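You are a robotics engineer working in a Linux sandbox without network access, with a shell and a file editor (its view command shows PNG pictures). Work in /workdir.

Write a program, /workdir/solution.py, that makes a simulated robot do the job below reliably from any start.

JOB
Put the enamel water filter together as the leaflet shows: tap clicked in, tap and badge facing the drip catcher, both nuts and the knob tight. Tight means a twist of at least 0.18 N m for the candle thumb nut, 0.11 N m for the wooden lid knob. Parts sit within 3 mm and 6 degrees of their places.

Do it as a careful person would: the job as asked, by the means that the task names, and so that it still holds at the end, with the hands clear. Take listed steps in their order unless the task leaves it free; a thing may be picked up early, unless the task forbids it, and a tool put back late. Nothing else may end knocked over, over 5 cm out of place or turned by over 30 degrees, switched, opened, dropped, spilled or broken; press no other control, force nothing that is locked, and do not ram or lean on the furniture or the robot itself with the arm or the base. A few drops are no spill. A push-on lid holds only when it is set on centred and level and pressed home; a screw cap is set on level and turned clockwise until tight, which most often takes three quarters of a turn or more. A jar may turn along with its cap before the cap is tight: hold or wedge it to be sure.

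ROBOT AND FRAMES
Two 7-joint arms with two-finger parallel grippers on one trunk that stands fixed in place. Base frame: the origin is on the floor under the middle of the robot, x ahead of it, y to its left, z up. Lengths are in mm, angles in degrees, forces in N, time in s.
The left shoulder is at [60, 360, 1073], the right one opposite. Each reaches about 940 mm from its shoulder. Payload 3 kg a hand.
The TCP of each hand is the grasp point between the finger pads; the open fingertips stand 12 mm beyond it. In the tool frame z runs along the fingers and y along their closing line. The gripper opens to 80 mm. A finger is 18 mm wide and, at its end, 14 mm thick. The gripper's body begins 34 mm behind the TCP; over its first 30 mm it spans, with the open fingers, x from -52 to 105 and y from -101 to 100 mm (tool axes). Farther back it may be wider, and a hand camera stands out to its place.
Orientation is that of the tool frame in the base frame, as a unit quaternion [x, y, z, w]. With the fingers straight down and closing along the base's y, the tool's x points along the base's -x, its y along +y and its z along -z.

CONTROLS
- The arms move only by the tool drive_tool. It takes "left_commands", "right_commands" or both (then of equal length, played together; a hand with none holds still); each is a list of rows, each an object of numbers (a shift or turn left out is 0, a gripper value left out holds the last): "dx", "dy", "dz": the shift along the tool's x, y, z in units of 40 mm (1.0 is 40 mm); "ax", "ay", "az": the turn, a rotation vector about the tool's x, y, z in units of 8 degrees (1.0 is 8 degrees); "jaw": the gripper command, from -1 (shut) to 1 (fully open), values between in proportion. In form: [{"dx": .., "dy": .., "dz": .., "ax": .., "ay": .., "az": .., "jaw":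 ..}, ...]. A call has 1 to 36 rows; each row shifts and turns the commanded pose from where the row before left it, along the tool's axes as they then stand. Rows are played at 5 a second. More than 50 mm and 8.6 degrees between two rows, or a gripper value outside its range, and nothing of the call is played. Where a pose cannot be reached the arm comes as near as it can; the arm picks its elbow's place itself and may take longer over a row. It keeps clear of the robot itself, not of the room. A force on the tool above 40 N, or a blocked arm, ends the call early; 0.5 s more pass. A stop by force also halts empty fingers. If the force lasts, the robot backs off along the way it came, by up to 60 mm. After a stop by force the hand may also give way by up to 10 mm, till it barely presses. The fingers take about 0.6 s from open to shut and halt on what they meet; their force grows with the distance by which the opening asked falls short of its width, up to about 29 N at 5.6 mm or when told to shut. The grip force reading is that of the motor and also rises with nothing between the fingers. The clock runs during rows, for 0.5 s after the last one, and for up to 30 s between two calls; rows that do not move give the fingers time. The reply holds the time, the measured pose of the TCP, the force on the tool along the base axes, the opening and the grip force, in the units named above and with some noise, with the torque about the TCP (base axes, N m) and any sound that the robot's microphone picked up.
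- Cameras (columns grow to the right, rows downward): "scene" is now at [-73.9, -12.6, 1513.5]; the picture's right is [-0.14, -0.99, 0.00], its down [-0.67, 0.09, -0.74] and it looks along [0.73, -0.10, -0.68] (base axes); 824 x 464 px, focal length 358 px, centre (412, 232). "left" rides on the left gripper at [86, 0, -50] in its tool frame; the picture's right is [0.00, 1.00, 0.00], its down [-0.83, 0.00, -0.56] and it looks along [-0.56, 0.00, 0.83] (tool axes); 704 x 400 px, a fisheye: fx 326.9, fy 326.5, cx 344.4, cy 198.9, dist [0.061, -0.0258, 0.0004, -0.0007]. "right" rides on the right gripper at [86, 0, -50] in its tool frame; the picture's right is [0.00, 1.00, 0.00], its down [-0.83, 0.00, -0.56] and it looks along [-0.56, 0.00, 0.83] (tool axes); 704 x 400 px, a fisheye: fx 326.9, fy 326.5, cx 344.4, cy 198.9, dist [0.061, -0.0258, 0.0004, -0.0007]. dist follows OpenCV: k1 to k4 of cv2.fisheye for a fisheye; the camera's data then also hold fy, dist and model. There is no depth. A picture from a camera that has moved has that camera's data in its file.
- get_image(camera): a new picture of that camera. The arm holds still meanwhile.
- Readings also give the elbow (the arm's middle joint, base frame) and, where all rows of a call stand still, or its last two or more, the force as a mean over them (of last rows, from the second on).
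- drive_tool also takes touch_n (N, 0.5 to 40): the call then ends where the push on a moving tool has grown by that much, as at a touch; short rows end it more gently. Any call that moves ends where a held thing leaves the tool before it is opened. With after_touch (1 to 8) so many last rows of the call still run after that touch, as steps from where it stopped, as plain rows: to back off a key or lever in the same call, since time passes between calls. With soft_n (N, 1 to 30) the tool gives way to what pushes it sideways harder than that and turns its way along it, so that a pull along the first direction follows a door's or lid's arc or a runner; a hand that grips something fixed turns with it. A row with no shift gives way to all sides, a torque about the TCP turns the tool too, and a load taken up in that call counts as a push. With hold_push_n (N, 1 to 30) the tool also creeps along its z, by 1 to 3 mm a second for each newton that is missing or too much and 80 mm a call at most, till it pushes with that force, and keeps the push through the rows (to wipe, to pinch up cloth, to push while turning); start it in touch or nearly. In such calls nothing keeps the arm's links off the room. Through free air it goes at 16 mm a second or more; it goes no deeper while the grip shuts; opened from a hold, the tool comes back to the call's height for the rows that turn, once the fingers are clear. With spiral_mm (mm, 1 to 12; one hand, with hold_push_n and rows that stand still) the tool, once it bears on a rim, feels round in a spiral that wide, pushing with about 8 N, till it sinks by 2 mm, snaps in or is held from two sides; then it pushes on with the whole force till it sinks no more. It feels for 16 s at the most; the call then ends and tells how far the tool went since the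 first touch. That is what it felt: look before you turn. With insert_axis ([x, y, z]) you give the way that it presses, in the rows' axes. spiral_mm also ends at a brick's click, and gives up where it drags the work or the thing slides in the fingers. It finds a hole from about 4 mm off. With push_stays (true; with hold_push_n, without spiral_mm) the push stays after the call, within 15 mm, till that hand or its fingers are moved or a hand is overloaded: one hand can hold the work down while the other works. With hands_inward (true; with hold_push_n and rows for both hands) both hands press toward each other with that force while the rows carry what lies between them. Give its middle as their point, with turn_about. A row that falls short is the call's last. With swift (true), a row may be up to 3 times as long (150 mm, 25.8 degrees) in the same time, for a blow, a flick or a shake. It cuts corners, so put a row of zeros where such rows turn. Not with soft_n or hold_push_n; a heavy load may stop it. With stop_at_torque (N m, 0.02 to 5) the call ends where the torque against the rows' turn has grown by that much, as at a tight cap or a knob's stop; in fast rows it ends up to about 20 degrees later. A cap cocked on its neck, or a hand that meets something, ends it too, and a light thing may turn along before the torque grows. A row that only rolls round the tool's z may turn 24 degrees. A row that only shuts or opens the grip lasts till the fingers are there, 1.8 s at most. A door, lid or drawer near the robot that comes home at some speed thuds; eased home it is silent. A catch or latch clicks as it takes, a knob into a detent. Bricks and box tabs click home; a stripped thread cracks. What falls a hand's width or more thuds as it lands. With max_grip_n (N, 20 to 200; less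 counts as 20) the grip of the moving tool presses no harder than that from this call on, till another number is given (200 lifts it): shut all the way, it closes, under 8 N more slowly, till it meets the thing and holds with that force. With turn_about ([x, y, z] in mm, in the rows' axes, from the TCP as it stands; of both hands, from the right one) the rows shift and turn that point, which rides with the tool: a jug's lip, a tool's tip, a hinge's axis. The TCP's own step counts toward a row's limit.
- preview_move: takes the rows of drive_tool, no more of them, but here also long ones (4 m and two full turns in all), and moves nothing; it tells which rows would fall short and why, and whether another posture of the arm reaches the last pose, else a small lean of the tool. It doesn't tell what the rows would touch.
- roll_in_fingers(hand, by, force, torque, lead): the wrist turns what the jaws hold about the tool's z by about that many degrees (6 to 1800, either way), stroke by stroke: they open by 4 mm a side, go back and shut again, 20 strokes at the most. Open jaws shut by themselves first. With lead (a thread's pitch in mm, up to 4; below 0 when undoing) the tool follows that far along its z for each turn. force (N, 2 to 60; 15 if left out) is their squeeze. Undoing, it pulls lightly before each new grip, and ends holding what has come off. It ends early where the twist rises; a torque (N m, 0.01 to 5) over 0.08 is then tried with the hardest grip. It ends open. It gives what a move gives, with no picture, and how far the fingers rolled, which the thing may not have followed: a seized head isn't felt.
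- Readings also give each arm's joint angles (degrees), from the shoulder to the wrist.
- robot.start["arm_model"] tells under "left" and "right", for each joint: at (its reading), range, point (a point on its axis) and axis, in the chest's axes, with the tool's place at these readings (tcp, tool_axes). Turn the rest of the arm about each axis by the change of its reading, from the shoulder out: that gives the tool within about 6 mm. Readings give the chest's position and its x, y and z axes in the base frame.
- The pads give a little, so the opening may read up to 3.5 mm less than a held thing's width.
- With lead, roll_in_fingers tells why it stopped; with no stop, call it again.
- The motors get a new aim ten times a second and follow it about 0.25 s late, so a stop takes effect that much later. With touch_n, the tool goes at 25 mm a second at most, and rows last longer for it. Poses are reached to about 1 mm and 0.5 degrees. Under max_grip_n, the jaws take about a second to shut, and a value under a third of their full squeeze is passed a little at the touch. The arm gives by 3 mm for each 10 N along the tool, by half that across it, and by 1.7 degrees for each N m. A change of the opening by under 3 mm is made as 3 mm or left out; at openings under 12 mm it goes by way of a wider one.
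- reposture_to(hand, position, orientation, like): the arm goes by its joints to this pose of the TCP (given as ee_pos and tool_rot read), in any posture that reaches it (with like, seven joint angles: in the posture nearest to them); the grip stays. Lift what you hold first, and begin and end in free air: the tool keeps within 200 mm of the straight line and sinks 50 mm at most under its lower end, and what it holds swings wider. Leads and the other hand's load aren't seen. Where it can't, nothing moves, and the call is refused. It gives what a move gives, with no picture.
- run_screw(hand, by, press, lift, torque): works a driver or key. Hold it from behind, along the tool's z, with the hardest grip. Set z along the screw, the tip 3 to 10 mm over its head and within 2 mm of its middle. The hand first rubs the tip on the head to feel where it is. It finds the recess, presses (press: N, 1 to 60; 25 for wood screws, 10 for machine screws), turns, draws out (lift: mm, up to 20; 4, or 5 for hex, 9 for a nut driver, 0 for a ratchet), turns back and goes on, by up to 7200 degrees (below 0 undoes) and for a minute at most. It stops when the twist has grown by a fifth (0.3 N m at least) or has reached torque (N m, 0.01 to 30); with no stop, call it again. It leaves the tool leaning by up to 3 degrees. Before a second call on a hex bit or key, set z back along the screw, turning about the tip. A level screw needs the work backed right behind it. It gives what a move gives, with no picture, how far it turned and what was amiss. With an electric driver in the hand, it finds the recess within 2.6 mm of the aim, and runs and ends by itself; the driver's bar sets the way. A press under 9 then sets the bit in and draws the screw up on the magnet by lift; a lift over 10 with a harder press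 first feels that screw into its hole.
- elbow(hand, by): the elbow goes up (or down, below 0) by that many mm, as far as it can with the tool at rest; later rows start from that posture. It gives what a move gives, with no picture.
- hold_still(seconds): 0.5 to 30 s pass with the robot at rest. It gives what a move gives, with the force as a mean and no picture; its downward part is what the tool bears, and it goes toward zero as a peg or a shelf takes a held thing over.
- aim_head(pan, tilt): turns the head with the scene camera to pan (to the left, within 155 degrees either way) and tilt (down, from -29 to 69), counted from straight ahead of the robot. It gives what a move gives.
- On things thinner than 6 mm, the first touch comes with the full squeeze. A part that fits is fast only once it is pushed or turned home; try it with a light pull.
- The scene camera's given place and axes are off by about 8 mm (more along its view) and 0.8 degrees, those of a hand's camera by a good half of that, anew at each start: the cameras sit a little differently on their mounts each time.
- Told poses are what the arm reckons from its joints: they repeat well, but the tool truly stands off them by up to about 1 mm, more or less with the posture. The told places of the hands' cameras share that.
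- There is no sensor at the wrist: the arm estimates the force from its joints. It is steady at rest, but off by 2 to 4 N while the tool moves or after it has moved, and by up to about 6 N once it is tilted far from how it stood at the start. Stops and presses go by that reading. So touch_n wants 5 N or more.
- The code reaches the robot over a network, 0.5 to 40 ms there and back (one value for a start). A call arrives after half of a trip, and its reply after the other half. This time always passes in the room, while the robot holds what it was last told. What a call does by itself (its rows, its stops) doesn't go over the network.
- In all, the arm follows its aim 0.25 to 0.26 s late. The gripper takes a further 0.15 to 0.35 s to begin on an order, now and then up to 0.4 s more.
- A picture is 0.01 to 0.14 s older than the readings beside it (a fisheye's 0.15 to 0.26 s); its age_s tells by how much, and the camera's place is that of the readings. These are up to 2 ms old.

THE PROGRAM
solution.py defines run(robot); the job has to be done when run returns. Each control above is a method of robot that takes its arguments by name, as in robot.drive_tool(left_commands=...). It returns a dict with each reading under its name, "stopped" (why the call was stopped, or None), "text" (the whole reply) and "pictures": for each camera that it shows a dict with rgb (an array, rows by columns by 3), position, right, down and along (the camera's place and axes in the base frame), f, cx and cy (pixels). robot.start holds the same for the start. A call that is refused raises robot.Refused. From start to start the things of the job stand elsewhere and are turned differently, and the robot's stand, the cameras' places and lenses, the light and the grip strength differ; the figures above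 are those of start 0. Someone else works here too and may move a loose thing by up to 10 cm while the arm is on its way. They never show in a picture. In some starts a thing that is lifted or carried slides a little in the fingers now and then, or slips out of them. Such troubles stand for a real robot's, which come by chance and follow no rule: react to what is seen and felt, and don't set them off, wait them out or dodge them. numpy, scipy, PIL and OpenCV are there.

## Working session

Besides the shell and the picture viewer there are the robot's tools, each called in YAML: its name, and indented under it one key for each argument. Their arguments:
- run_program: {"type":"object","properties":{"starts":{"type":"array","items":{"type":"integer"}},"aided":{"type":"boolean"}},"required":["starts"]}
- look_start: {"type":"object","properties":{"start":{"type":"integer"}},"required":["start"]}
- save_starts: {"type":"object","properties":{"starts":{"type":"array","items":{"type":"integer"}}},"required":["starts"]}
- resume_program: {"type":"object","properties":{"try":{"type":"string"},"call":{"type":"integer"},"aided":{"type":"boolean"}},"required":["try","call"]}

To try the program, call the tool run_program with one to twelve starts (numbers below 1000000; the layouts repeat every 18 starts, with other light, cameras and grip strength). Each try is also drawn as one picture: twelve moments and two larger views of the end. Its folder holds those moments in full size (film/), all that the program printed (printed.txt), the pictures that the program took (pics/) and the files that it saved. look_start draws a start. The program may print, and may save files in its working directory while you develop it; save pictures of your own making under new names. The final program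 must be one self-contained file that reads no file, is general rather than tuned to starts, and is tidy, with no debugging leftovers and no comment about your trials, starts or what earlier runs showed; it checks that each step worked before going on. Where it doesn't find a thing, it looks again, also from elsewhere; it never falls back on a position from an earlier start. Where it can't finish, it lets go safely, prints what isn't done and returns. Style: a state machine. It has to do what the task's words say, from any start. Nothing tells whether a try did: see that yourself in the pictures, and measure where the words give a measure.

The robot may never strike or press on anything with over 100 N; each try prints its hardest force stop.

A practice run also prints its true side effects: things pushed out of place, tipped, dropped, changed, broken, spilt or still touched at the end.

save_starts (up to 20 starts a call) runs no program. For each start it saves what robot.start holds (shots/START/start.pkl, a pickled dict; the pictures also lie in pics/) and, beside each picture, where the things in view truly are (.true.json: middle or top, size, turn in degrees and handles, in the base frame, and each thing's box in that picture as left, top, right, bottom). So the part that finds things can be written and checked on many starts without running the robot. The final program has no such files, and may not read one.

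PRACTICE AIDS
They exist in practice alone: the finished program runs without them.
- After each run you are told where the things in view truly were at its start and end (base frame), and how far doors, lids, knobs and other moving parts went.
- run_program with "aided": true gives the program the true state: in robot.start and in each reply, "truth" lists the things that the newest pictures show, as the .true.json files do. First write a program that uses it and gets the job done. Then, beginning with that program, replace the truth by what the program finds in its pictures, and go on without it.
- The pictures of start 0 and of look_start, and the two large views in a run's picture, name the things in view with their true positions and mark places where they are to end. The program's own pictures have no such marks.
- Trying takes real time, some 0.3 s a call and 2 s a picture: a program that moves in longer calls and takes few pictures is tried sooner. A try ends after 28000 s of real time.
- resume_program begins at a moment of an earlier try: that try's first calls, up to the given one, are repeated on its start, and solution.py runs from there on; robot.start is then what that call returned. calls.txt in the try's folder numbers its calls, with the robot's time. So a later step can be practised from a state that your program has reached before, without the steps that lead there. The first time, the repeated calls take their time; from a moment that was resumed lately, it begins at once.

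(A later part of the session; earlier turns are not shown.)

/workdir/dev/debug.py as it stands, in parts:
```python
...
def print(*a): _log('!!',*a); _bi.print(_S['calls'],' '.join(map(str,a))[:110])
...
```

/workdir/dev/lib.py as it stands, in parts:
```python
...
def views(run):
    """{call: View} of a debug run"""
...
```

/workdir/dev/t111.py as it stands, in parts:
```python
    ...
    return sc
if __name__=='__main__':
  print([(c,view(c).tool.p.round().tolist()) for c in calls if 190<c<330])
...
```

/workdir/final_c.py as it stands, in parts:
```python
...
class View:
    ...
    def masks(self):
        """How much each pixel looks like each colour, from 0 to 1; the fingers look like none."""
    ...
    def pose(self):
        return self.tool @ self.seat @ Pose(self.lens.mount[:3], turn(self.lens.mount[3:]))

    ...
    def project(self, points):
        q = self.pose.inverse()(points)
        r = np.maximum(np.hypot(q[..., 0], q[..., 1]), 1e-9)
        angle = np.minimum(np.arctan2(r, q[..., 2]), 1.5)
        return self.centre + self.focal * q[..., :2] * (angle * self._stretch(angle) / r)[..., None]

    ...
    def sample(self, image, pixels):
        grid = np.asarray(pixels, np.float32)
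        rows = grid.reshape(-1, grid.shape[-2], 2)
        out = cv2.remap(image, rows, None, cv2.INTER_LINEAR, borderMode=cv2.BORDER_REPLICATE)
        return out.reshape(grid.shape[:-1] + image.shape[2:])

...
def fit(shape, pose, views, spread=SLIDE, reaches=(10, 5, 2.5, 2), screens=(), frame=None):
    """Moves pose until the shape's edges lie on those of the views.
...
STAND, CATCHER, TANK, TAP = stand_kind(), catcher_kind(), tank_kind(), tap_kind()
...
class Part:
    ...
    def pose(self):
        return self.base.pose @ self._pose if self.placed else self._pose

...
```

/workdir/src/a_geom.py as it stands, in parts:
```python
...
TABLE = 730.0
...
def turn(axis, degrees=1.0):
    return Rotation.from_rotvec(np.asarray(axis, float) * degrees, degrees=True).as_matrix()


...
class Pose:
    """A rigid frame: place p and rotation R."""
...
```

run_program:
  starts: [7002,7003,7004,7005,7006,7007,7008,7009]
  aided: true

```text
start 7002: the program ran to its end; ended at 1971 s after 1172 calls; force stops 0; side effects: none; picture: runs/090_start7002/film.png
truly, at the start (base frame, mm): oak filter stand middle [812.0, -127.0, 767.0], turned -88.0 degrees; drip catcher middle [629.0, 91.0, 741.0], turned -79.0 degrees; enamel tank middle [853.0, 143.0, 790.0], turned -139.0 degrees; enamel top chamber middle [807.0, -337.0, 790.0], turned -89.0 degrees; candle seal middle [595.0, -37.0, 735.0], turned -99.0 degrees; filter candle middle [656.0, -389.0, 766.0], turned -82.0 degrees; candle seal middle [804.0, -525.0, 735.0], turned 121.0 degrees; filter candle middle [887.0, -560.0, 766.0], turned -118.0 degrees; enamel lid middle [816.0, 416.0, 755.0], turned 157.0 degrees; push-in tap middle [686.0, 185.0, 772.0], turned -109.0 degrees; candle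 thumb nut middle [608.0, -241.0, 737.0], turned -161.0 degrees; candle thumb nut middle [741.0, -558.0, 737.0], turned -172.0 degrees; wooden lid knob middle [673.0, -605.0, 741.0], turned -35.0 degrees; tap rest middle [679.0, 188.0, 742.0], turned -109.0 degrees
truly, at the end (base frame, mm): oak filter stand middle [664.0, -82.0, 767.0], turned -91.0 degrees; drip catcher middle [560.0, -82.0, 755.0], turned -91.0 degrees; enamel tank middle [708.0, -81.0, 856.0], turned -90.0 degrees; enamel top chamber middle [707.0, -82.0, 966.0], turned -90.0 degrees; enamel lid middle [706.0, -81.0, 1044.0], turned 127.0 degrees; push-in tap middle [589.0, -81.0, 837.0], turned -90.0 degrees; wooden lid knob middle [706.0, -81.0, 1073.0], turned 0.0 degrees; bean packet middle [728.0, 640.0, 750.0], turned -6.0 degrees
truly, parts that move: yellow mailer right inner wall turns from 90 (shut) to 0 (open) degrees: 0 at the start, 0 to 0 on the way, 0 at the end; yellow mailer right wall top turns from 90 (shut) to 0 (open) degrees: 0 at the start, 0 to 0 on the way, 0 at the end; yellow mailer right outer wall turns from 90 (shut) to 0 (open) degrees: -0 at the start, -0 to -0 on the way, -0 at the end
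49 place_stand: the candle seal is no longer in the fingers
115 place_catcher: the drip catcher is no longer in the fingers
374 place_seals: the candle seal is no longer in the fingers
455 place_candles: the filter candle is no longer in the fingers
605 fit_nuts: the thumb nut is no longer in the fingers
787 fit_nuts: the thumb nut is no longer in the fingers
988 place_lid: the lid is no longer in the fingers
1082 fit_knob: the lid knob is no longer in the fingers
1172 The water filter is put together.

start 7003: the program ran to its end; ended at 1893 s after 1124 calls; force stops 2, the hardest at 45 N; side effects: none; picture: runs/090_start7003/film.png
truly, at the start (base frame, mm): oak filter stand middle [769.0, 41.0, 767.0], turned -87.0 degrees; drip catcher middle [574.0, 310.0, 741.0], turned -89.0 degrees; enamel tank middle [818.0, 308.0, 790.0], turned -106.0 degrees; enamel top chamber middle [833.0, -172.0, 790.0], turned -92.0 degrees; candle seal middle [583.0, -61.0, 735.0], turned 13.0 degrees; filter candle middle [738.0, -372.0, 766.0], turned -11.0 degrees; candle seal middle [674.0, -234.0, 735.0], turned -14.0 degrees; filter candle middle [627.0, -134.0, 766.0], turned -55.0 degrees; enamel lid middle [745.0, 581.0, 755.0], turned 152.0 degrees; push-in tap middle [615.0, 412.0, 772.0], turned -104.0 degrees; candle thumb nut middle [585.0, 23.0, 737.0], turned -75.0 degrees; candle thumb nut middle [635.0, -373.0, 737.0], turned 100.0 degrees; wooden lid knob middle [866.0, -330.0, 741.0], turned 96.0 degrees; tap rest middle [607.0, 414.0, 742.0], turned -104.0 degrees
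truly, at the end (base frame, mm): oak filter stand middle [665.0, 32.0, 767.0], turned -89.0 degrees; drip catcher middle [561.0, 31.0, 755.0], turned -90.0 degrees; enamel tank middle [707.0, 31.0, 856.0], turned -90.0 degrees; enamel top chamber middle [707.0, 33.0, 966.0], turned -89.0 degrees; enamel lid middle [707.0, 32.0, 1044.0], turned 152.0 degrees; push-in tap middle [589.0, 31.0, 837.0], turned -90.0 degrees; wooden lid knob middle [707.0, 32.0, 1073.0], turned 29.0 degrees; tap rest middle [607.0, 414.0, 742.0], turned -104.0 degrees
truly, parts that move: yellow mailer right inner wall turns from 90 (shut) to 0 (open) degrees: 0 at the start, 0 to 0 on the way, 0 at the end; yellow mailer right wall top turns from 90 (shut) to 0 (open) degrees: 0 at the start, 0 to 0 on the way, 0 at the end
71 place_stand: the candle seal is no longer in the fingers
194 place_tank: the tank has shifted in the fingers
196 recover: the left hand stopped on its way: stopped in row 9 (left hand): the force on the tool passed its limi
336 place_chamber: the right hand stopped on its way: it fell short
337 recover: the right hand stopped on its way: stopped in row 4 (right hand): the force on the tool passed its li
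338 recover: the top chamber is no longer in the fingers
949 place_lid: the lid is no longer in the fingers
1033 fit_knob: the lid knob is no longer in the fingers
1124 The water filter is put together.

start 7004: the program ran to its end; ended at 1947 s after 1115 calls; force stops 0; side effects: none; picture: runs/090_start7004/film.png
truly, at the start (base frame, mm): oak filter stand middle [791.0, 102.0, 767.0], turned -86.0 degrees; drip catcher middle [563.0, 249.0, 741.0], turned -82.0 degrees; enamel tank middle [886.0, 333.0, 790.0], turned -86.0 degrees; enamel top chamber middle [929.0, -167.0, 790.0], turned -32.0 degrees; candle seal middle [552.0, -81.0, 735.0], turned -156.0 degrees; filter candle middle [931.0, -332.0, 766.0], turned -50.0 degrees; candle seal middle [632.0, -358.0, 735.0], turned -169.0 degrees; filter candle middle [575.0, -230.0, 766.0], turned -107.0 degrees; enamel lid middle [827.0, 582.0, 755.0], turned 94.0 degrees; push-in tap middle [721.0, 326.0, 772.0], turned -127.0 degrees; candle thumb nut middle [591.0, 131.0, 737.0], turned 1.0 degrees; candle thumb nut middle [718.0, -118.0, 737.0], turned 2.0 degrees; wooden lid knob middle [774.0, -216.0, 741.0], turned -166.0 degrees; tap rest middle [714.0, 331.0, 742.0], turned -127.0 degrees
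truly, at the end (base frame, mm): oak filter stand middle [664.0, -47.0, 767.0], turned -83.0 degrees; drip catcher middle [561.0, -59.0, 755.0], turned -83.0 degrees; enamel tank middle [707.0, -42.0, 856.0], turned -81.0 degrees; enamel top chamber middle [706.0, -42.0, 966.0], turned -82.0 degrees; enamel lid middle [705.0, -41.0, 1044.0], turned 33.0 degrees; push-in tap middle [590.0, -59.0, 837.0], turned -81.0 degrees; wooden lid knob middle [705.0, -41.0, 1073.0], turned -80.0 degrees; tap rest middle [714.0, 331.0, 742.0], turned -127.0 degrees
truly, parts that move: yellow mailer right inner wall turns from 90 (shut) to 0 (open) degrees: 0 at the start, 0 to 0 on the way, 0 at the end; yellow mailer right wall top turns from 90 (shut) to 0 (open) degrees: 0 at the start, 0 to 0 on the way, 0 at the end
46 place_stand: the thumb nut is no longer in the fingers
92 place_stand: the thumb nut is no longer in the fingers
137 place_stand: the candle seal is no longer in the fingers
230 place_tank: the tank is no longer in the fingers
480 place_candles: the filter candle is no longer in the fingers
558 place_candles: the filter candle is no longer in the fingers
918 place_lid: the lid is no longer in the fingers
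1008 fit_knob: the lid knob is no longer in the fingers
1115 The water filter is put together.

start 7005: the program ran to its end; ended at 1140 s after 745 calls; force stops 0; side effects: none; picture: runs/090_start7005/film.png
truly, at the start (base frame, mm): oak filter stand middle [749.0, -21.0, 767.0], turned -86.0 degrees; drip catcher middle [644.0, 161.0, 741.0], turned -108.0 degrees; enamel tank middle [867.0, 218.0, 790.0], turned -79.0 degrees; enamel top chamber middle [886.0, -240.0, 790.0], turned -1.0 degrees; candle seal middle [680.0, -347.0, 735.0], turned 58.0 degrees; filter candle middle [733.0, -210.0, 766.0], turned -129.0 degrees; candle seal middle [753.0, -481.0, 735.0], turned 164.0 degrees; filter candle middle [592.0, -249.0, 766.0], turned 36.0 degrees; enamel lid middle [799.0, 433.0, 755.0], turned 178.0 degrees; push-in tap middle [682.0, 292.0, 772.0], turned -95.0 degrees; candle thumb nut middle [619.0, -171.0, 737.0], turned -117.0 degrees; candle thumb nut middle [626.0, -448.0, 737.0], turned 77.0 degrees; wooden lid knob middle [755.0, -311.0, 741.0], turned 12.0 degrees; tap rest middle [674.0, 293.0, 742.0], turned -95.0 degrees
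truly, at the end (base frame, mm): oak filter stand middle [662.0, -19.0, 767.0], turned -90.0 degrees; drip catcher middle [558.0, -19.0, 755.0], turned 90.0 degrees; enamel tank middle [703.0, 24.0, 864.0], turned -76.0 degrees; enamel top chamber middle [886.0, -240.0, 790.0], turned -1.0 degrees; candle seal middle [680.0, -347.0, 735.0], turned 58.0 degrees; filter candle middle [733.0, -210.0, 766.0], turned -129.0 degrees; candle seal middle [753.0, -481.0, 735.0], turned 164.0 degrees; filter candle middle [592.0, -249.0, 766.0], turned 36.0 degrees; enamel lid middle [799.0, 433.0, 755.0], turned 178.0 degrees; push-in tap middle [682.0, 292.0, 772.0], turned -95.0 degrees; candle thumb nut middle [619.0, -171.0, 737.0], turned -117.0 degrees; candle thumb nut middle [626.0, -448.0, 737.0], turned 77.0 degrees; wooden lid knob middle [755.0, -311.0, 741.0], turned 12.0 degrees; tap rest middle [674.0, 293.0, 742.0], turned -95.0 degrees; bean packet middle [728.0, 740.0, 750.0], turned -6.0 degrees
truly, parts that move: yellow mailer right inner wall turns from 90 (shut) to 0 (open) degrees: 0 at the start, 0 to 0 on the way, 0 at the end
88 place_catcher: the drip catcher is no longer in the fingers
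134 place_catcher: the drip catcher is no longer in the fingers
219 place_tank: the tank is no longer in the fingers
221 take_stock: the left hand stopped on its way: it fell short
325 place_tank: there is no free way for the right hand
429 place_tank: there is no free way for the right hand
534 place_tank: there is no free way for the right hand
639 place_tank: there is no free way for the right hand
744 place_tank: there is no free way for the right hand
745 Not done: tank, top chamber, lid, filter candle, filter candle, lid knob, thumb nut, thumb nut, candle seal, c

start 7006: the program ran to its end; ended at 1057 s after 709 calls; force stops 1, the hardest at 40 N; side effects: none; picture: runs/090_start7006/film.png
truly, at the start (base frame, mm): oak filter stand middle [776.0, -110.0, 767.0], turned -90.0 degrees; drip catcher middle [625.0, 61.0, 741.0], turned 67.0 degrees; enamel tank middle [876.0, 120.0, 790.0], turned -103.0 degrees; enamel top chamber middle [875.0, -346.0, 790.0], turned -160.0 degrees; candle seal middle [596.0, -253.0, 735.0], turned 95.0 degrees; filter candle middle [655.0, -370.0, 766.0], turned -133.0 degrees; candle seal middle [841.0, -493.0, 735.0], turned -144.0 degrees; filter candle middle [691.0, -502.0, 766.0], turned 140.0 degrees; enamel lid middle [722.0, 355.0, 755.0], turned -79.0 degrees; push-in tap middle [607.0, 177.0, 772.0], turned -112.0 degrees; candle thumb nut middle [591.0, -189.0, 737.0], turned 30.0 degrees; candle thumb nut middle [573.0, -468.0, 737.0], turned -126.0 degrees; wooden lid knob middle [613.0, -611.0, 741.0], turned -79.0 degrees; tap rest middle [600.0, 180.0, 742.0], turned -112.0 degrees
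truly, at the end (base frame, mm): oak filter stand middle [662.0, -82.0, 767.0], turned -91.0 degrees; drip catcher middle [558.0, -80.0, 755.0], turned -91.0 degrees; enamel tank middle [775.0, 68.0, 828.0], turned -76.0 degrees; enamel top chamber middle [875.0, -346.0, 790.0], turned -160.0 degrees; candle seal middle [596.0, -253.0, 735.0], turned 95.0 degrees; filter candle middle [655.0, -370.0, 766.0], turned -133.0 degrees; candle seal middle [841.0, -493.0, 735.0], turned -144.0 degrees; filter candle middle [691.0, -502.0, 766.0], turned 140.0 degrees; enamel lid middle [722.0, 355.0, 755.0], turned -79.0 degrees; push-in tap middle [607.0, 177.0, 772.0], turned -112.0 degrees; candle thumb nut middle [640.0, -228.0, 737.0], turned -26.0 degrees; candle thumb nut middle [573.0, -468.0, 737.0], turned -126.0 degrees; wooden lid knob middle [613.0, -611.0, 741.0], turned -79.0 degrees; bean packet middle [728.0, 640.0, 750.0], turned -6.0 degrees
truly, parts that move: yellow mailer right inner wall turns from 90 (shut) to 0 (open) degrees: 0 at the start, 0 to 0 on the way, 0 at the end; yellow mailer right wall top turns from 90 (shut) to 0 (open) degrees: 0 at the start, 0 to 0 on the way, 0 at the end
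48 place_stand: the thumb nut is no longer in the fingers
191 place_tank: the tank is no longer in the fingers
295 place_tank: there is no free way for the left hand
398 place_tank: there is no free way for the left hand
501 place_tank: there is no free way for the left hand
605 place_tank: there is no free way for the left hand
708 place_tank: there is no free way for the left hand
709 Not done: tank, top chamber, lid, filter candle, filter candle, lid knob, thumb nut, thumb nut, candle seal, c

start 7007: the program ran to its end; ended at 1669 s after 965 calls; force stops 0; side effects: none; picture: runs/090_start7007/film.png
truly, at the start (base frame, mm): oak filter stand middle [776.0, 90.0, 767.0], turned -90.0 degrees; drip catcher middle [608.0, 270.0, 741.0], turned 20.0 degrees; enamel tank middle [803.0, 307.0, 790.0], turned -92.0 degrees; enamel top chamber middle [889.0, -171.0, 790.0], turned -21.0 degrees; candle seal middle [651.0, -84.0, 735.0], turned -33.0 degrees; filter candle middle [582.0, -45.0, 766.0], turned -119.0 degrees; candle seal middle [583.0, 157.0, 735.0], turned 59.0 degrees; filter candle middle [628.0, -154.0, 766.0], turned -41.0 degrees; enamel lid middle [801.0, 549.0, 755.0], turned -135.0 degrees; push-in tap middle [624.0, 451.0, 772.0], turned -92.0 degrees; candle thumb nut middle [728.0, -194.0, 737.0], turned 9.0 degrees; candle thumb nut middle [617.0, -340.0, 737.0], turned -172.0 degrees; wooden lid knob middle [691.0, -311.0, 741.0], turned 60.0 degrees; tap rest middle [616.0, 451.0, 742.0], turned -92.0 degrees
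truly, at the end (base frame, mm): oak filter stand middle [666.0, -3.0, 767.0], turned -87.0 degrees; drip catcher middle [562.0, -9.0, 755.0], turned -87.0 degrees; enamel tank middle [708.0, 0.0, 856.0], turned -84.0 degrees; enamel top chamber middle [708.0, -1.0, 966.0], turned -86.0 degrees; enamel lid middle [708.0, -3.0, 1044.0], turned 139.0 degrees; push-in tap middle [591.0, -12.0, 837.0], turned -84.0 degrees; wooden lid knob middle [708.0, -3.0, 1073.0], turned 144.0 degrees; tap rest middle [616.0, 451.0, 742.0], turned -92.0 degrees
truly, parts that move: yellow mailer right inner wall turns from 90 (shut) to 0 (open) degrees: 0 at the start, 0 to 0 on the way, 0 at the end
70 place_stand: the candle seal is no longer in the fingers
118 place_stand: the candle seal is no longer in the fingers
186 place_catcher: the drip catcher is no longer in the fingers
544 fit_nuts: the thumb nut is no longer in the fingers
875 fit_knob: the lid knob is no longer in the fingers
965 The water filter is put together.

start 7008: the program ran to its end; ended at 1645 s after 970 calls; force stops 0; side effects: none; picture: runs/090_start7008/film.png
truly, at the start (base frame, mm): oak filter stand middle [740.0, -28.0, 767.0], turned -88.0 degrees; drip catcher middle [601.0, 232.0, 741.0], turned -86.0 degrees; enamel tank middle [865.0, 210.0, 790.0], turned -83.0 degrees; enamel top chamber middle [850.0, -284.0, 790.0], turned -152.0 degrees; candle seal middle [653.0, -296.0, 735.0], turned -96.0 degrees; filter candle middle [587.0, -467.0, 766.0], turned -152.0 degrees; candle seal middle [582.0, -176.0, 735.0], turned -58.0 degrees; filter candle middle [644.0, -238.0, 766.0], turned -172.0 degrees; enamel lid middle [728.0, 513.0, 755.0], turned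 140.0 degrees; push-in tap middle [690.0, 333.0, 772.0], turned -59.0 degrees; candle thumb nut middle [573.0, -238.0, 737.0], turned -45.0 degrees; candle thumb nut middle [693.0, -387.0, 737.0], turned -96.0 degrees; wooden lid knob middle [561.0, -66.0, 741.0], turned 89.0 degrees; tap rest middle [684.0, 329.0, 742.0], turned -59.0 degrees
truly, at the end (base frame, mm): oak filter stand middle [665.0, -61.0, 767.0], turned -90.0 degrees; drip catcher middle [561.0, -59.0, 755.0], turned -90.0 degrees; enamel tank middle [708.0, -60.0, 856.0], turned -90.0 degrees; enamel top chamber middle [707.0, -60.0, 966.0], turned -90.0 degrees; enamel lid middle [707.0, -60.0, 1044.0], turned -141.0 degrees; push-in tap middle [590.0, -60.0, 837.0], turned -90.0 degrees; wooden lid knob middle [707.0, -60.0, 1073.0], turned 111.0 degrees; tap rest middle [684.0, 329.0, 742.0], turned -59.0 degrees; bean packet middle [728.0, 740.0, 750.0], turned -6.0 degrees
truly, parts that move: yellow mailer right inner wall turns from 90 (shut) to 0 (open) degrees: 0 at the start, 0 to 0 on the way, 0 at the end; yellow mailer right wall top turns from 90 (shut) to 0 (open) degrees: 0 at the start, 0 to 0 on the way, 0 at the end; yellow mailer right outer wall turns from 90 (shut) to 0 (open) degrees: -0 at the start, -0 to -0 on the way, -0 at the end
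46 place_stand: the lid knob is no longer in the fingers
370 place_candles: the filter candle is no longer in the fingers
451 place_candles: the filter candle is no longer in the fingers
645 fit_nuts: the thumb nut is no longer in the fingers
841 place_lid: the lid is no longer in the fingers
970 The water filter is put together.

start 7009: the program ran to its end; ended at 1670 s after 953 calls; force stops 0; side effects: none; picture: runs/090_start7009/film.png
truly, at the start (base frame, mm): oak filter stand middle [820.0, 33.0, 767.0], turned -94.0 degrees; drip catcher middle [687.0, 280.0, 741.0], turned -136.0 degrees; enamel tank middle [839.0, 280.0, 790.0], turned -91.0 degrees; enamel top chamber middle [816.0, -210.0, 790.0], turned -87.0 degrees; candle seal middle [571.0, -114.0, 735.0], turned 109.0 degrees; filter candle middle [654.0, -122.0, 766.0], turned -153.0 degrees; candle seal middle [854.0, -342.0, 735.0], turned -156.0 degrees; filter candle middle [648.0, -346.0, 766.0], turned 51.0 degrees; enamel lid middle [824.0, 542.0, 755.0], turned -45.0 degrees; push-in tap middle [695.0, 371.0, 772.0], turned -81.0 degrees; candle thumb nut middle [628.0, 8.0, 737.0], turned -14.0 degrees; candle thumb nut middle [648.0, -280.0, 737.0], turned -67.0 degrees; wooden lid knob middle [665.0, -412.0, 741.0], turned 74.0 degrees; tap rest middle [687.0, 370.0, 742.0], turned -81.0 degrees
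truly, at the end (base frame, mm): oak filter stand middle [666.0, 20.0, 767.0], turned -90.0 degrees; drip catcher middle [562.0, 20.0, 755.0], turned -90.0 degrees; enamel tank middle [708.0, 21.0, 856.0], turned -88.0 degrees; enamel top chamber middle [708.0, 21.0, 966.0], turned -89.0 degrees; enamel lid middle [708.0, 21.0, 1044.0], turned -149.0 degrees; push-in tap middle [590.0, 17.0, 837.0], turned -88.0 degrees; wooden lid knob middle [708.0, 21.0, 1073.0], turned 18.0 degrees; tap rest middle [687.0, 370.0, 742.0], turned -81.0 degrees
truly, parts that move: yellow mailer right inner wall turns from 90 (shut) to 0 (open) degrees: 0 at the start, 0 to 0 on the way, 0 at the end; yellow mailer right wall top turns from 90 (shut) to 0 (open) degrees: 0 at the start, 0 to 0 on the way, 0 at the end
223 place_chamber: the top chamber is no longer in the fingers
310 place_seals: the candle seal is no longer in the fingers
447 place_candles: the filter candle is no longer in the fingers
864 fit_knob: the lid knob is no longer in the fingers
953 The water filter is put together.
```

```bash
cd /workdir; grep -h DROP runs/090*/log.txt | awk '{$1="";$2="";$3=""; print}' | sort | tr '\n' ';' | cut -c1-2500; echo; for s in 7005 7006; do echo == $s; grep -A22 "DROP tank" runs/090_start$s/log.txt | cut -c1-190; done; echo == 7003; grep -B2 -A14 "DROP tank\|DROP top" runs/090_start7003/log.txt | cut -c1-190
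```

```text
   candle seal at [ 554. -158. 780.] 4/24;   candle seal at [ 571. -114. 947.] 5/26;   candle seal at [ 625. -415. 780.] 30/37;   candle seal at [ 626. -431. 780.] 19/26;   candle seal at [ 740. -420. 781.] 19/25;   candle seal at [ 805. -394. 1031.] 16/37;   candle seal at [598. 251. 780.] 13/24;   drip catcher at [555. -59. 780.] 8/15;   drip catcher at [572. 130. 771.] 15/40;   drip catcher at [574. 165. 777.] 11/30;   filter candle at [ 635. -230. 1053.] 15/31;   filter candle at [ 647. -432. 765.] 0/42;   filter candle at [ 696. -268. 942.] 9/32;   filter candle at [ 708. -259. 1053.] 20/37;   filter candle at [ 867. -365. 765.] 1/10;   filter candle at [542. 130. 905.] 20/25;   lid at [747. 281. 810.] 13/46;   lid at [810. 371. 765.] 4/45;   lid at [827. 512. 765.] 0/46;   lid at [881. 302. 765.] 3/42;   lid knob at [ 559. -196. 781.] 6/29;   lid knob at [ 578. -204. 765.] 46/51;   lid knob at [ 664. -319. 765.] 1/46;   lid knob at [ 672. -394. 810.] 9/42;   lid knob at [ 689. -251. 765.] 1/33;   lid knob at [ 762. -288. 765.] 0/5;   tank at [707. 33. 833.] 16/21;   tank at [727. 23. 833.] 13/21;   tank at [752. 11. 833.] 9/20;   tank at [885. 204. 788.] 5/27;   thumb nut at [ 652. -238. 781.] 11/31;   thumb nut at [ 660. -271. 765.] 1/30;   thumb nut at [ 668. -195. 908.] 7/30;   thumb nut at [ 697. -275. 1051.] 17/33;   thumb nut at [ 735. -310. 765.] 18/28;   thumb nut at [ 741. -348. 884.] 12/47;   thumb nut at [620. 183. 780.] 3/20;   top chamber at [ 785. -215. 855.] 1/23;   top chamber at [720. -11. 945.] 14/22;

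== 7005
 218  382 DROP tank at [727.  23. 833.] 13/21
 219  389 !! place_tank: the tank is no longer in the fingers
 219  389 == recover
 219  389 == take_stock
 221  395 !! take_stock: the left hand stopped on its way: it fell short
 221  395 == recover
 221  395 == take_stock
 251  432     see tank 69/395 [701.3 -24.3 804.1] tilt 10.1 err [ -0.6 -37.8  -0.8] yaw -12.9
 251  432     yaw top chamber True 89.6 err [0.3 0.5 0. ] yaw 0.6
 251  432   stock missing ['tank']
 282  477     see tank 94/482 [709.2 -20.2 801. ] tilt 10.2 err [  7.7 -33.7  -4. ] yaw -13.5
 282  477     yaw top chamber True 89.6 err [0.2 0.6 0. ] yaw 0.6
 282  477   stock missing ['tank']
 313  522     see tank 42/353 [705.8 -15.5 802. ] tilt 7.7 err [  9.5 -34.9  -2.6] yaw -13.4
 313  522     yaw top chamber True 89.7 err [0.7 0.5 0. ] yaw 0.7
 313  522   stock missing ['tank']
 314  522 == stand_up
 314  522 == place_stand
 314  522 == place_catcher
 314  522 == place_tank
 314  522   plan tank 0.5 right [750. -92. 896.] yaw 31 lean 0 -> [748. -90. 896.] yaw 31 lean 0
 319  532     search tank False  () [706.7 -20.1 796. ] tilt 0.0 err [  3.7 -44.1  -8. ] yaw -13.1
 319  532     search lid False  () [797.9 434.2 730. ] tilt 0.0 err [-1.1  1.2  0.5]
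== 7006
 190  333 DROP tank at [752.  11. 833.] 9/20
 191  337     STOP stopped in row 13 (left hand): the force on the tool passed its limit at 40 N (the readings are from after the
 191  337 !! place_tank: the tank is no longer in the fingers
 191  337 == recover
 191  337 == take_stock
 220  377     yaw top chamber True -69.9 err [ 0.1 -0.4  0. ] yaw 0.1
 220  377   stock missing ['tank']
 221  377    tilted [('mel tank', [775, 68, 828], 35)]
 250  419     yaw top chamber True -69.7 err [ 0.4 -0.6  0. ] yaw 0.3
 250  419   stock missing ['tank']
 251  419    tilted [('mel tank', [775, 68, 828], 35)]
 283  463     yaw top chamber True -70.0 err [ 0.3 -0.5  0. ] yaw -0.0
 283  463   stock missing ['tank']
 284  463    tilted [('mel tank', [775, 68, 828], 35)]
 284  463 == stand_up
 284  463 == place_stand
 284  463 == place_catcher
 284  463 == place_tank
 284  463   plan tank 0.6 left [775. 114. 830.] yaw -6 lean 0 -> [705.   1. 896.] yaw 0 lean 0
 289  475     search tank False  () [765.7  31.1 730. ] tilt 0.0 err [ -9.3 -36.9 -38. ] yaw -20.4 tilt 35
 289  475     see tank 4/108 [764.   28.8 728.8]  err [-11.  -39.2 -39.2] yaw -20.4 tilt 35
 289  475     search tank False  (0,) [765.7  31.1 730. ] tilt 0.0 err [ -9.3 -36.9 -38. ] yaw -20.4 tilt 35
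 289  475     search tank False  (7,) [765.7  31.1 730. ] tilt 0.0 err [ -9.3 -36.9 -38. ] yaw -20.4 tilt 35
== 7003
 180  312     hold tank True 56/69 [-0.5 -0.2 -1.3] [ 1.   0.  -0.5] err [0.2 0.1 1.8] yaw 0.1 tilt 2
 180  312    route 734,310,864 734,310,931 626,9,931 626,9,916
 180  312 DROP tank at [707.  33. 833.] 16/21
 183  321     hold tank True 47/73 [ 1.  -1.9 13.4] [ 1.8  1.4 -1. ] err [-3.3  4.1  3.8] yaw 6.4
 183  321     see stand 54/70 [663.5  32.1 731. ]  err [0.5 0.1 1. ] yaw -0.2
 189  327     hold tank True 76/95 [ 1.1 -1.6 18.1] [ 6.6 -0.2  2.1] err [0.7 0.2 1.7] yaw 3.2 tilt 5
 189  327     see stand 55/69 [663.7  32.5 731.2]  err [0.7 0.5 1.2] yaw -0.3
 194  331     hold tank False 16/118 [ 1.1 -1.6 18.1] [ 6.6 -0.2  2.1] err [4.6 2.5 8.4] yaw 2.9 tilt 5
 194  331 !! place_tank: the tank has shifted in the fingers
 194  331 == recover
 195  332    route 626,9,916 626,9,956 734,309,956 734,309,883
 196  336     STOP stopped in row 9 (left hand): the force on the tool passed its limit at 45 N (the readings are from after the 
 196  336 !! recover: the left hand stopped on its way: stopped in row 9 (left hand): the force on the tool passed its limit at 45 N (the readings are from after the stop); the commanded pos
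 196  336    route 655,87,977 734,309,883
 199  340     hold tank False 10/121 [ 1.1 -1.6 18.1] [ 6.6 -0.2  2.1] err [ 9.9 13.2 15.2] yaw 4.0 tilt 13
 201  348    lowered to 4.6 above [734.5 308.1 852.8] F [ 0.4 -1.2 -1.4] open 4.6
 205  353     see tank 108/111 [819.5 306.9 731. ]  err [0.5 0.9 1. ] yaw 3.7
--
 335  554     hold top chamber True 105/122 [-0.1  0.  -2.4] [-1.5  0.   0.7] err [ 0.8 -0.3  2.6] yaw -0.3 tilt 2
 335  554    route 772,-229,865 713,-239,1042 650,-28,1042 650,-28,1027
 335  554 DROP top chamber at [720. -11. 945.] 14/22
 336  561 !! place_chamber: the right hand stopped on its way: it fell short
 336  561 == recover
 336  561    route 650,-27,1041 650,-27,1041 713,-239,1041 772,-229,862
 337  562     STOP stopped in row 4 (right hand): the force on the tool passed its limit at 40 N (the readings are from after the
 337  562 !! recover: the right hand stopped on its way: stopped in row 4 (right hand): the force on the tool passed its limit at 40 N (the readings are from after the stop); the commanded p
 337  562    route 650,-30,1038 650,-30,1038 713,-239,1038 772,-229,862
 338  566     heard: thud
 338  566     STOP stopped in row 13 (right hand): the held thing left the tool; the commanded pose is now the measured one
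 338  566 !! recover: the top chamber is no longer in the fingers
 338  566 == take_stock
 369  608     search top chamber True  (7,) [ 611.6 -351.1  739.5] tilt 6.6 err [ 0.6 -0.5  1.1] yaw 1.2 tilt 6
 369  608   stock missing ['thumb nut']
 370  608    tilted [(' chamber', [613, -344, 798], 6), ('r candle', [749, -424, 751], 90)]
 399  650     see top chamber 481/513 [ 611.1 -351.5  739.3] tilt 6.8 err [ 0.3 -0.7  0.8] yaw 1.2 tilt 6
```

```bash
cd /workdir && ls runs/090_start7005/film | tr '\n' ' '; python3 - <<'E'
from PIL import Image
import glob
ims=[]
for s in (7005,7006):
    f=sorted(glob.glob('runs/090_start%d/film/*'%s))
    im=Image.open('runs/090_start%d/film.png'%s); ims.append(im.crop((0,618,1280,990)))
o=Image.new('RGB',(1280,744)); o.paste(ims[0],(0,0)); o.paste(ims[1],(0,372)); o.save('pics/o.png')
E
```

```text
00_0s.png 01_40s.png 02_107s.png 03_182s.png 04_274s.png 05_375s.png 06_510s.png 07_663s.png 08_778s.png 09_926s.png 10_1032s.png 11_1140s.png 
```

View /workdir/pics/o.png

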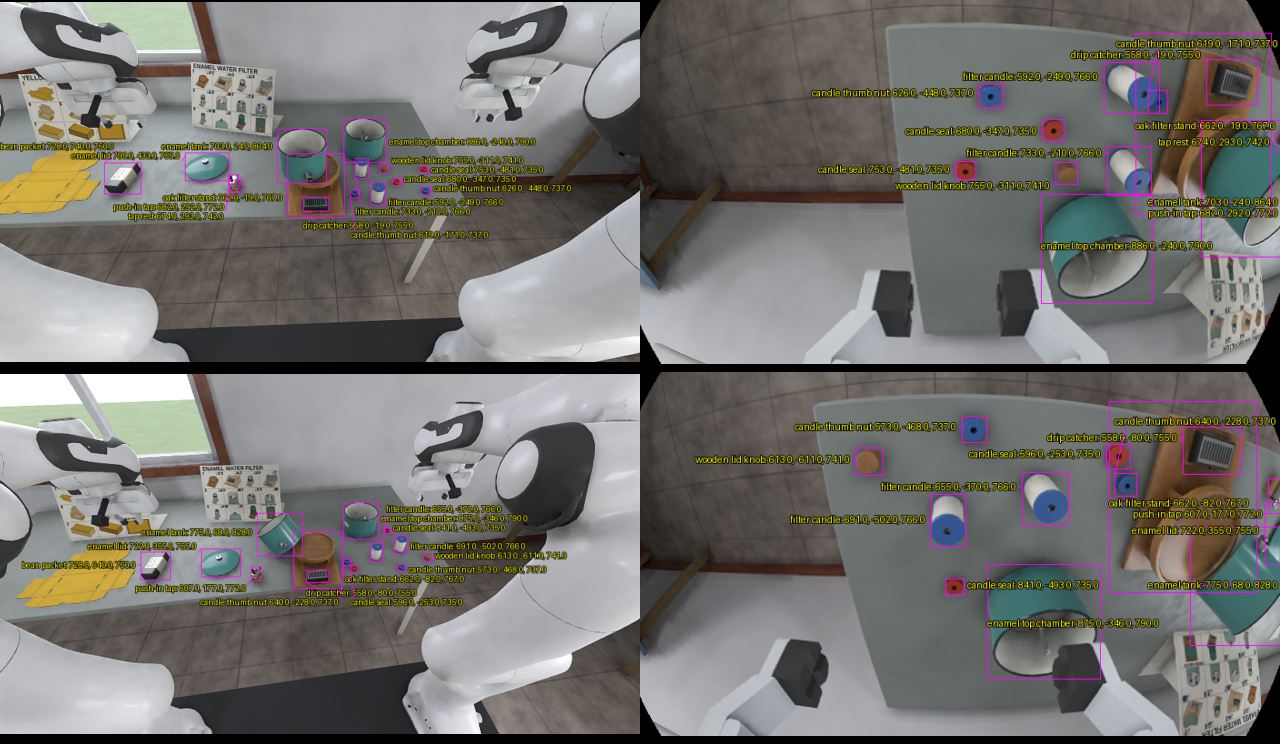

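```bash
cd /workdir && for d in 047_start11 051_start74 054_start101 054_start92 056_start105 056_start111 057_start131 061_start1016 061_start1017 072_start2021 079_start4004; do f=runs/$d/log.txt; [ -f $f ] || continue; echo "== $d"; grep -B4 -A9 "\(tank\|lid\|chamber\) is no longer" $f | grep "route\|search\|see \(tank\|lid\|top\)\|missing \['" | cut -c1-150 | head -4; done; grep "DROP" runs/090*/log.txt | wc -l
```

```text
== 047_start11
 150  269     see tank 86/92 [844.2 238.7 730.3]  err [ 0.2 -0.3  0.3] yaw -0.7
 154  276     see tank 51/66 [843.9 238.8 730.8]  err [-0.1 -0.2  0.8] yaw -0.7
== 051_start74
 158  279     see tank 95/98 [885.7 333.2 730.7]  err [-0.3  0.2  0.7] yaw 0.1
 162  286     see tank 76/77 [885.5 333.4 731. ]  err [-0.5  0.4  1. ] yaw 0.1
== 054_start101
 905 1514     see lid 58/58 [809.9 511.2 730.6]  err [-0.1  0.2  1.1]
 909 1520     see lid 33/41 [810.  511.4 730.8]  err [0.  0.4 1.3]
 946 1564     see top chamber 143/157 [707.2 -50.7 906.3]  err [0.2 0.3 0.3] yaw -0.9
== 054_start92
 934 1532     see lid 62/62 [827.4 582.2 729.7]  err [0.4 0.2 0.2]
 938 1539     see lid 37/44 [827.4 582.4 730.1]  err [0.4 0.4 0.6]
 974 1580     see top chamber 139/153 [706.9 -37.4 905.8]  err [-0.1 -0.4 -0.2] yaw -0.3
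== 056_start105
 223  392     see tank 94/96 [704.2   9.7 797.1]  err [ 0.2 -0.3  1.1] yaw 88.0
 265  451     see tank 417/437 [704.   -4.6 802.3] tilt 3.9 err [ 0.8 -0.4  0.1] yaw 72.8 tilt 4
== 056_start111
 784 1298     see lid 61/61 [799.2 433.  730.5]  err [0.2 0.  1. ]
 788 1305     see lid 33/46 [799.3 433.2 730.6]  err [0.3 0.2 1.1]
 824 1347     see top chamber 122/141 [706.2 -18.8 906.9]  err [0.2 0.2 0.9] yaw -1.0
== 057_start131
 174  312     see tank 72/78 [802.1 308.  731.3]  err [-0.9  1.   1.3] yaw 0.1
== 072_start2021
 155  310     see tank 73/80 [802.1 307.7 731.3]  err [-0.9  0.7  1.3] yaw 0.7
 160  315    route 718,309,864 666,279,864 666,279,932 622,-6,932 622,-6,917
== 079_start4004
1207 1892     see lid 63/63 [795.4 501.8 730.3]  err [ 0.4 -0.2  0.8]
1211 1900     see lid 38/44 [795.7 502.4 730.5]  err [0.7 0.4 1. ]
1215 1905    route 795,502,805 795,202,805 795,202,1094 708,-48,1094 708,-48,1079
1238 1933     search lid True  0 [794.7 412.1 730. ] tilt 0.0 err [-0.3  0.1  0.5]
39
```

```bash
cd /workdir && cat src/a_geom.py | sed -n 1,107p | grep -v '^$' | sed -n 1,100p; cat > dev/t114.py <<'E'
from lib import *
import time
def strays(kind, views, around, taken, seed=0, N=6000):
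    rng=np.random.default_rng(seed)
    cells=np.stack(np.meshgrid(*[np.arange(-110,110,2.)]*2),-1).reshape(-1,2)
    patches=[(colour,weight,np.c_[rng.choice(cells[region(*cells.T)],30),np.full(30,z-kind.patches[0][1])]) for colour,z,weight,region in kind.patches]
    h=kind.patches[0][1]
    swarm=rng.uniform([-130,-130,TABLE+h-around[2]-15,-45,-45,0],[130,130,200+TABLE+h-around[2],45,45,0],(N,6))+np.r_[around,0,0,0]
    far={c:[ndimage.distance_transform_edt(v.masks[c]<0.5).astype(np.float32) for v in views] for c,_,_ in patches}
    for blur in np.geomspace(16,2,10):
        R=Rotation.from_rotvec(swarm[:,3:],degrees=True).as_matrix()
        score=np.zeros(len(swarm))
        for colour,weight,points in patches:
            P=swarm[:,None,:3]+points@R.transpose(0,2,1)
            for v,f in zip(views,far[colour]):
                score+=weight*np.exp(-v.sample(f,v.project(P))/(blur if weight>0 else 1)).mean(1)
        for t in taken: score[np.linalg.norm(swarm[:,:3]-t,axis=1)<60]=-9
        best=swarm[np.argsort(-score)[:N//40]]
        swarm=np.vstack([best,np.repeat(best,12,0)+rng.normal(size=(12*len(best),6))*blur*[.8,.8,.8,.5,.5,0]])
    return [Pose(b[:3],turn(b[3:]))@Pose(-Z*h) for b in best[:1]],score.max()
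if __name__=='__main__':
  for run,lo,hi,name,around in (('090_start7005',222,251,'enamel tank',[720,15,730]),('090_start7006',192,220,'enamel tank',[765,31,730]),('087',31,60,'enamel top',[861,-241,730]),('090_start7003',339,369,'enamel top',[680,-260,730])):
    V=views(run); vs=[V[c] for c in V.calls if lo<=c<=hi]
    T={t['name']:t for v in vs for t in v.truth}; me=[t for n,t in T.items() if n.startswith(name)][0]
    taken=[np.array(t['centre'])+Z*58 for n,t in T.items() if n in('enamel tank','enamel top chamber') and t is not me]
    for seed in range(4):
        t0=time.time(); (p,),s=strays(TANK,vs,np.array(around,float),taken,seed); t1=time.time()-t0
        f=fit(TANK.shape,p,vs,(10,10,10,10,10,0),(10,5,3,2))
        print(run,len(vs),'%.1fs'%t1,'score %.2f'%s,p(Z*60)-me['centre'],'%.0f/%d'%(p.tilt,me['tilt']),'fit',f.hits,f.expected,f.pose(Z*60)-me['centre'],'%.1f'%f.pose.tilt)
E
cd dev; python3 t114.py
```

```text
"""Puts the enamel water filter together, in the order of its leaflet.
The hand cameras find the parts by colour and measure them by their edges. Job is the state
machine; after a setback it frees the hands, surveys the table again and goes on from there.
Lengths are in mm and angles in degrees, in the base frame unless said otherwise.
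"""
import collections
import contextlib
import functools
import itertools
import cv2
import numpy as np
from scipy import ndimage
from scipy.spatial.transform import Rotation
X, Y, Z = np.eye(3)
TABLE = 730.0
class Setback(Exception):
    """A step did not work out; its text says what was seen or felt."""
class Slip(Setback):
    """The fingers have lost what they held."""
# ---------------------------------------------------------------- geometry
def unit(v):
    v = np.asarray(v, float)
    return v / np.maximum(np.linalg.norm(v, axis=-1, keepdims=True), 1e-12)
def dot(a, b):
    return np.sum(a * b, axis=-1)
def turn(axis, degrees=1.0):
    return Rotation.from_rotvec(np.asarray(axis, float) * degrees, degrees=True).as_matrix()
def wrap(degrees):
    return (degrees + 180.0) % 360.0 - 180.0
def heading(degrees):
    a = np.radians(degrees)
    return np.stack([np.cos(a), np.sin(a), np.zeros_like(a)], axis=-1)
def azimuth(v):
    return np.degrees(np.arctan2(v[1], v[0]))
def flat(v):
    """Length of v's horizontal part."""
    return float(np.hypot(v[0], v[1]))
def at_height(p, z):
    return np.array([p[0], p[1], z], float)
class Pose:
    """A rigid frame: place p and rotation R."""
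    def __init__(self, p, R=None):
        self.p = np.array(p, float)
        self.R = np.eye(3) if R is None else np.array(R, float)
    @classmethod
    def level(cls, p, yaw=0.0):
        return cls(p, turn(Z, yaw))
    def __matmul__(self, other):
        return Pose(self(other.p), self.R @ other.R)
    def __call__(self, points):
        return np.asarray(points, float) @ self.R.T + self.p
    def inverse(self):
        return Pose(-self.R.T @ self.p, self.R.T)
    def shifted(self, shift):
        return Pose(self.p + shift, self.R)
    def nudged(self, step, frame=None):
        """Shifted by step[:3] and turned by step[3:] in a frame (by default a level one at p)."""
        frame = frame or Pose(self.p)
        return frame @ Pose(step[:3], turn(step[3:])) @ frame.inverse() @ self
    def distance_to(self, other):
        return float(np.linalg.norm(self.p - other.p))
    def angle_to(self, other):
        return np.degrees(Rotation.from_matrix(self.R.T @ other.R).magnitude())
    @property
    def yaw(self):
        return azimuth(self.R[:, 0])
    @property
    def tilt(self):
        return np.degrees(np.arccos(np.clip(self.R[2, 2], -1, 1)))
090_start7005 8 0.9s score 4.10 [0.29 0.94 0.91] 0/0 fit 403 426 [0.25 1.03 0.32] 0.2
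090_start7005 8 0.6s score 3.84 [-0.19  0.71  0.47] 0/0 fit 403 426 [0.25 1.03 0.32] 0.2
090_start7005 8 0.6s score 3.69 [ 0.56 -0.06  0.39] 0/0 fit 403 426 [0.25 1.03 0.32] 0.2
090_start7005 8 0.6s score 3.60 [-2.54  1.38  2.26] 0/0 fit 403 426 [0.25 1.03 0.32] 0.2
090_start7006 8 0.9s score 3.67 [ 2.56  1.51 -2.74] 35/35 fit 322 342 [ 0.59  0.37 -0.3 ] 35.6
090_start7006 8 0.6s score 3.81 [ 1.33  1.42 -1.17] 36/35 fit 320 342 [ 0.59  0.37 -0.3 ] 35.6
090_start7006 8 0.6s score 3.77 [ 2.31 -0.67 -1.34] 35/35 fit 320 342 [ 0.59  0.37 -0.3 ] 35.6
090_start7006 8 0.6s score 3.79 [ 0.98 -0.36 -0.08] 35/35 fit 321 342 [ 0.58  0.37 -0.3 ] 35.6
087 8 0.9s score 3.17 [1.26 1.43 1.93] 4/4 fit 439 517 [0.73 0.44 0.98] 4.1
087 8 0.6s score 3.03 [-0.74  1.28  1.29] 5/4 fit 440 517 [0.73 0.45 0.98] 4.1
087 8 0.6s score 2.59 [0.28 1.37 2.15] 4/4 fit 440 517 [0.73 0.45 0.98] 4.1
087 8 0.6s score 2.06 [  5.97  -0.05 -10.95] 54/4 fit 80 408 [ 6.96  0.3  -6.93] 57.7
090_start7003 8 0.9s score 4.31 [ 1.22 -0.51  1.56] 7/6 fit 437 454 [ 0.56 -0.48  1.1 ] 6.6
090_start7003 8 0.6s score 4.11 [-0.16  0.65  1.42] 7/6 fit 437 454 [ 0.56 -0.48  1.1 ] 6.6
090_start7003 8 0.6s score 4.01 [ 0.68 -2.27  1.98] 8/6 fit 437 454 [ 0.56 -0.48  1.1 ] 6.6
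090_start7003 8 0.7s score 3.92 [ 0.27 -1.21  1.25] 7/6 fit 437 454 [ 0.56 -0.48  1.1 ] 6.6
```

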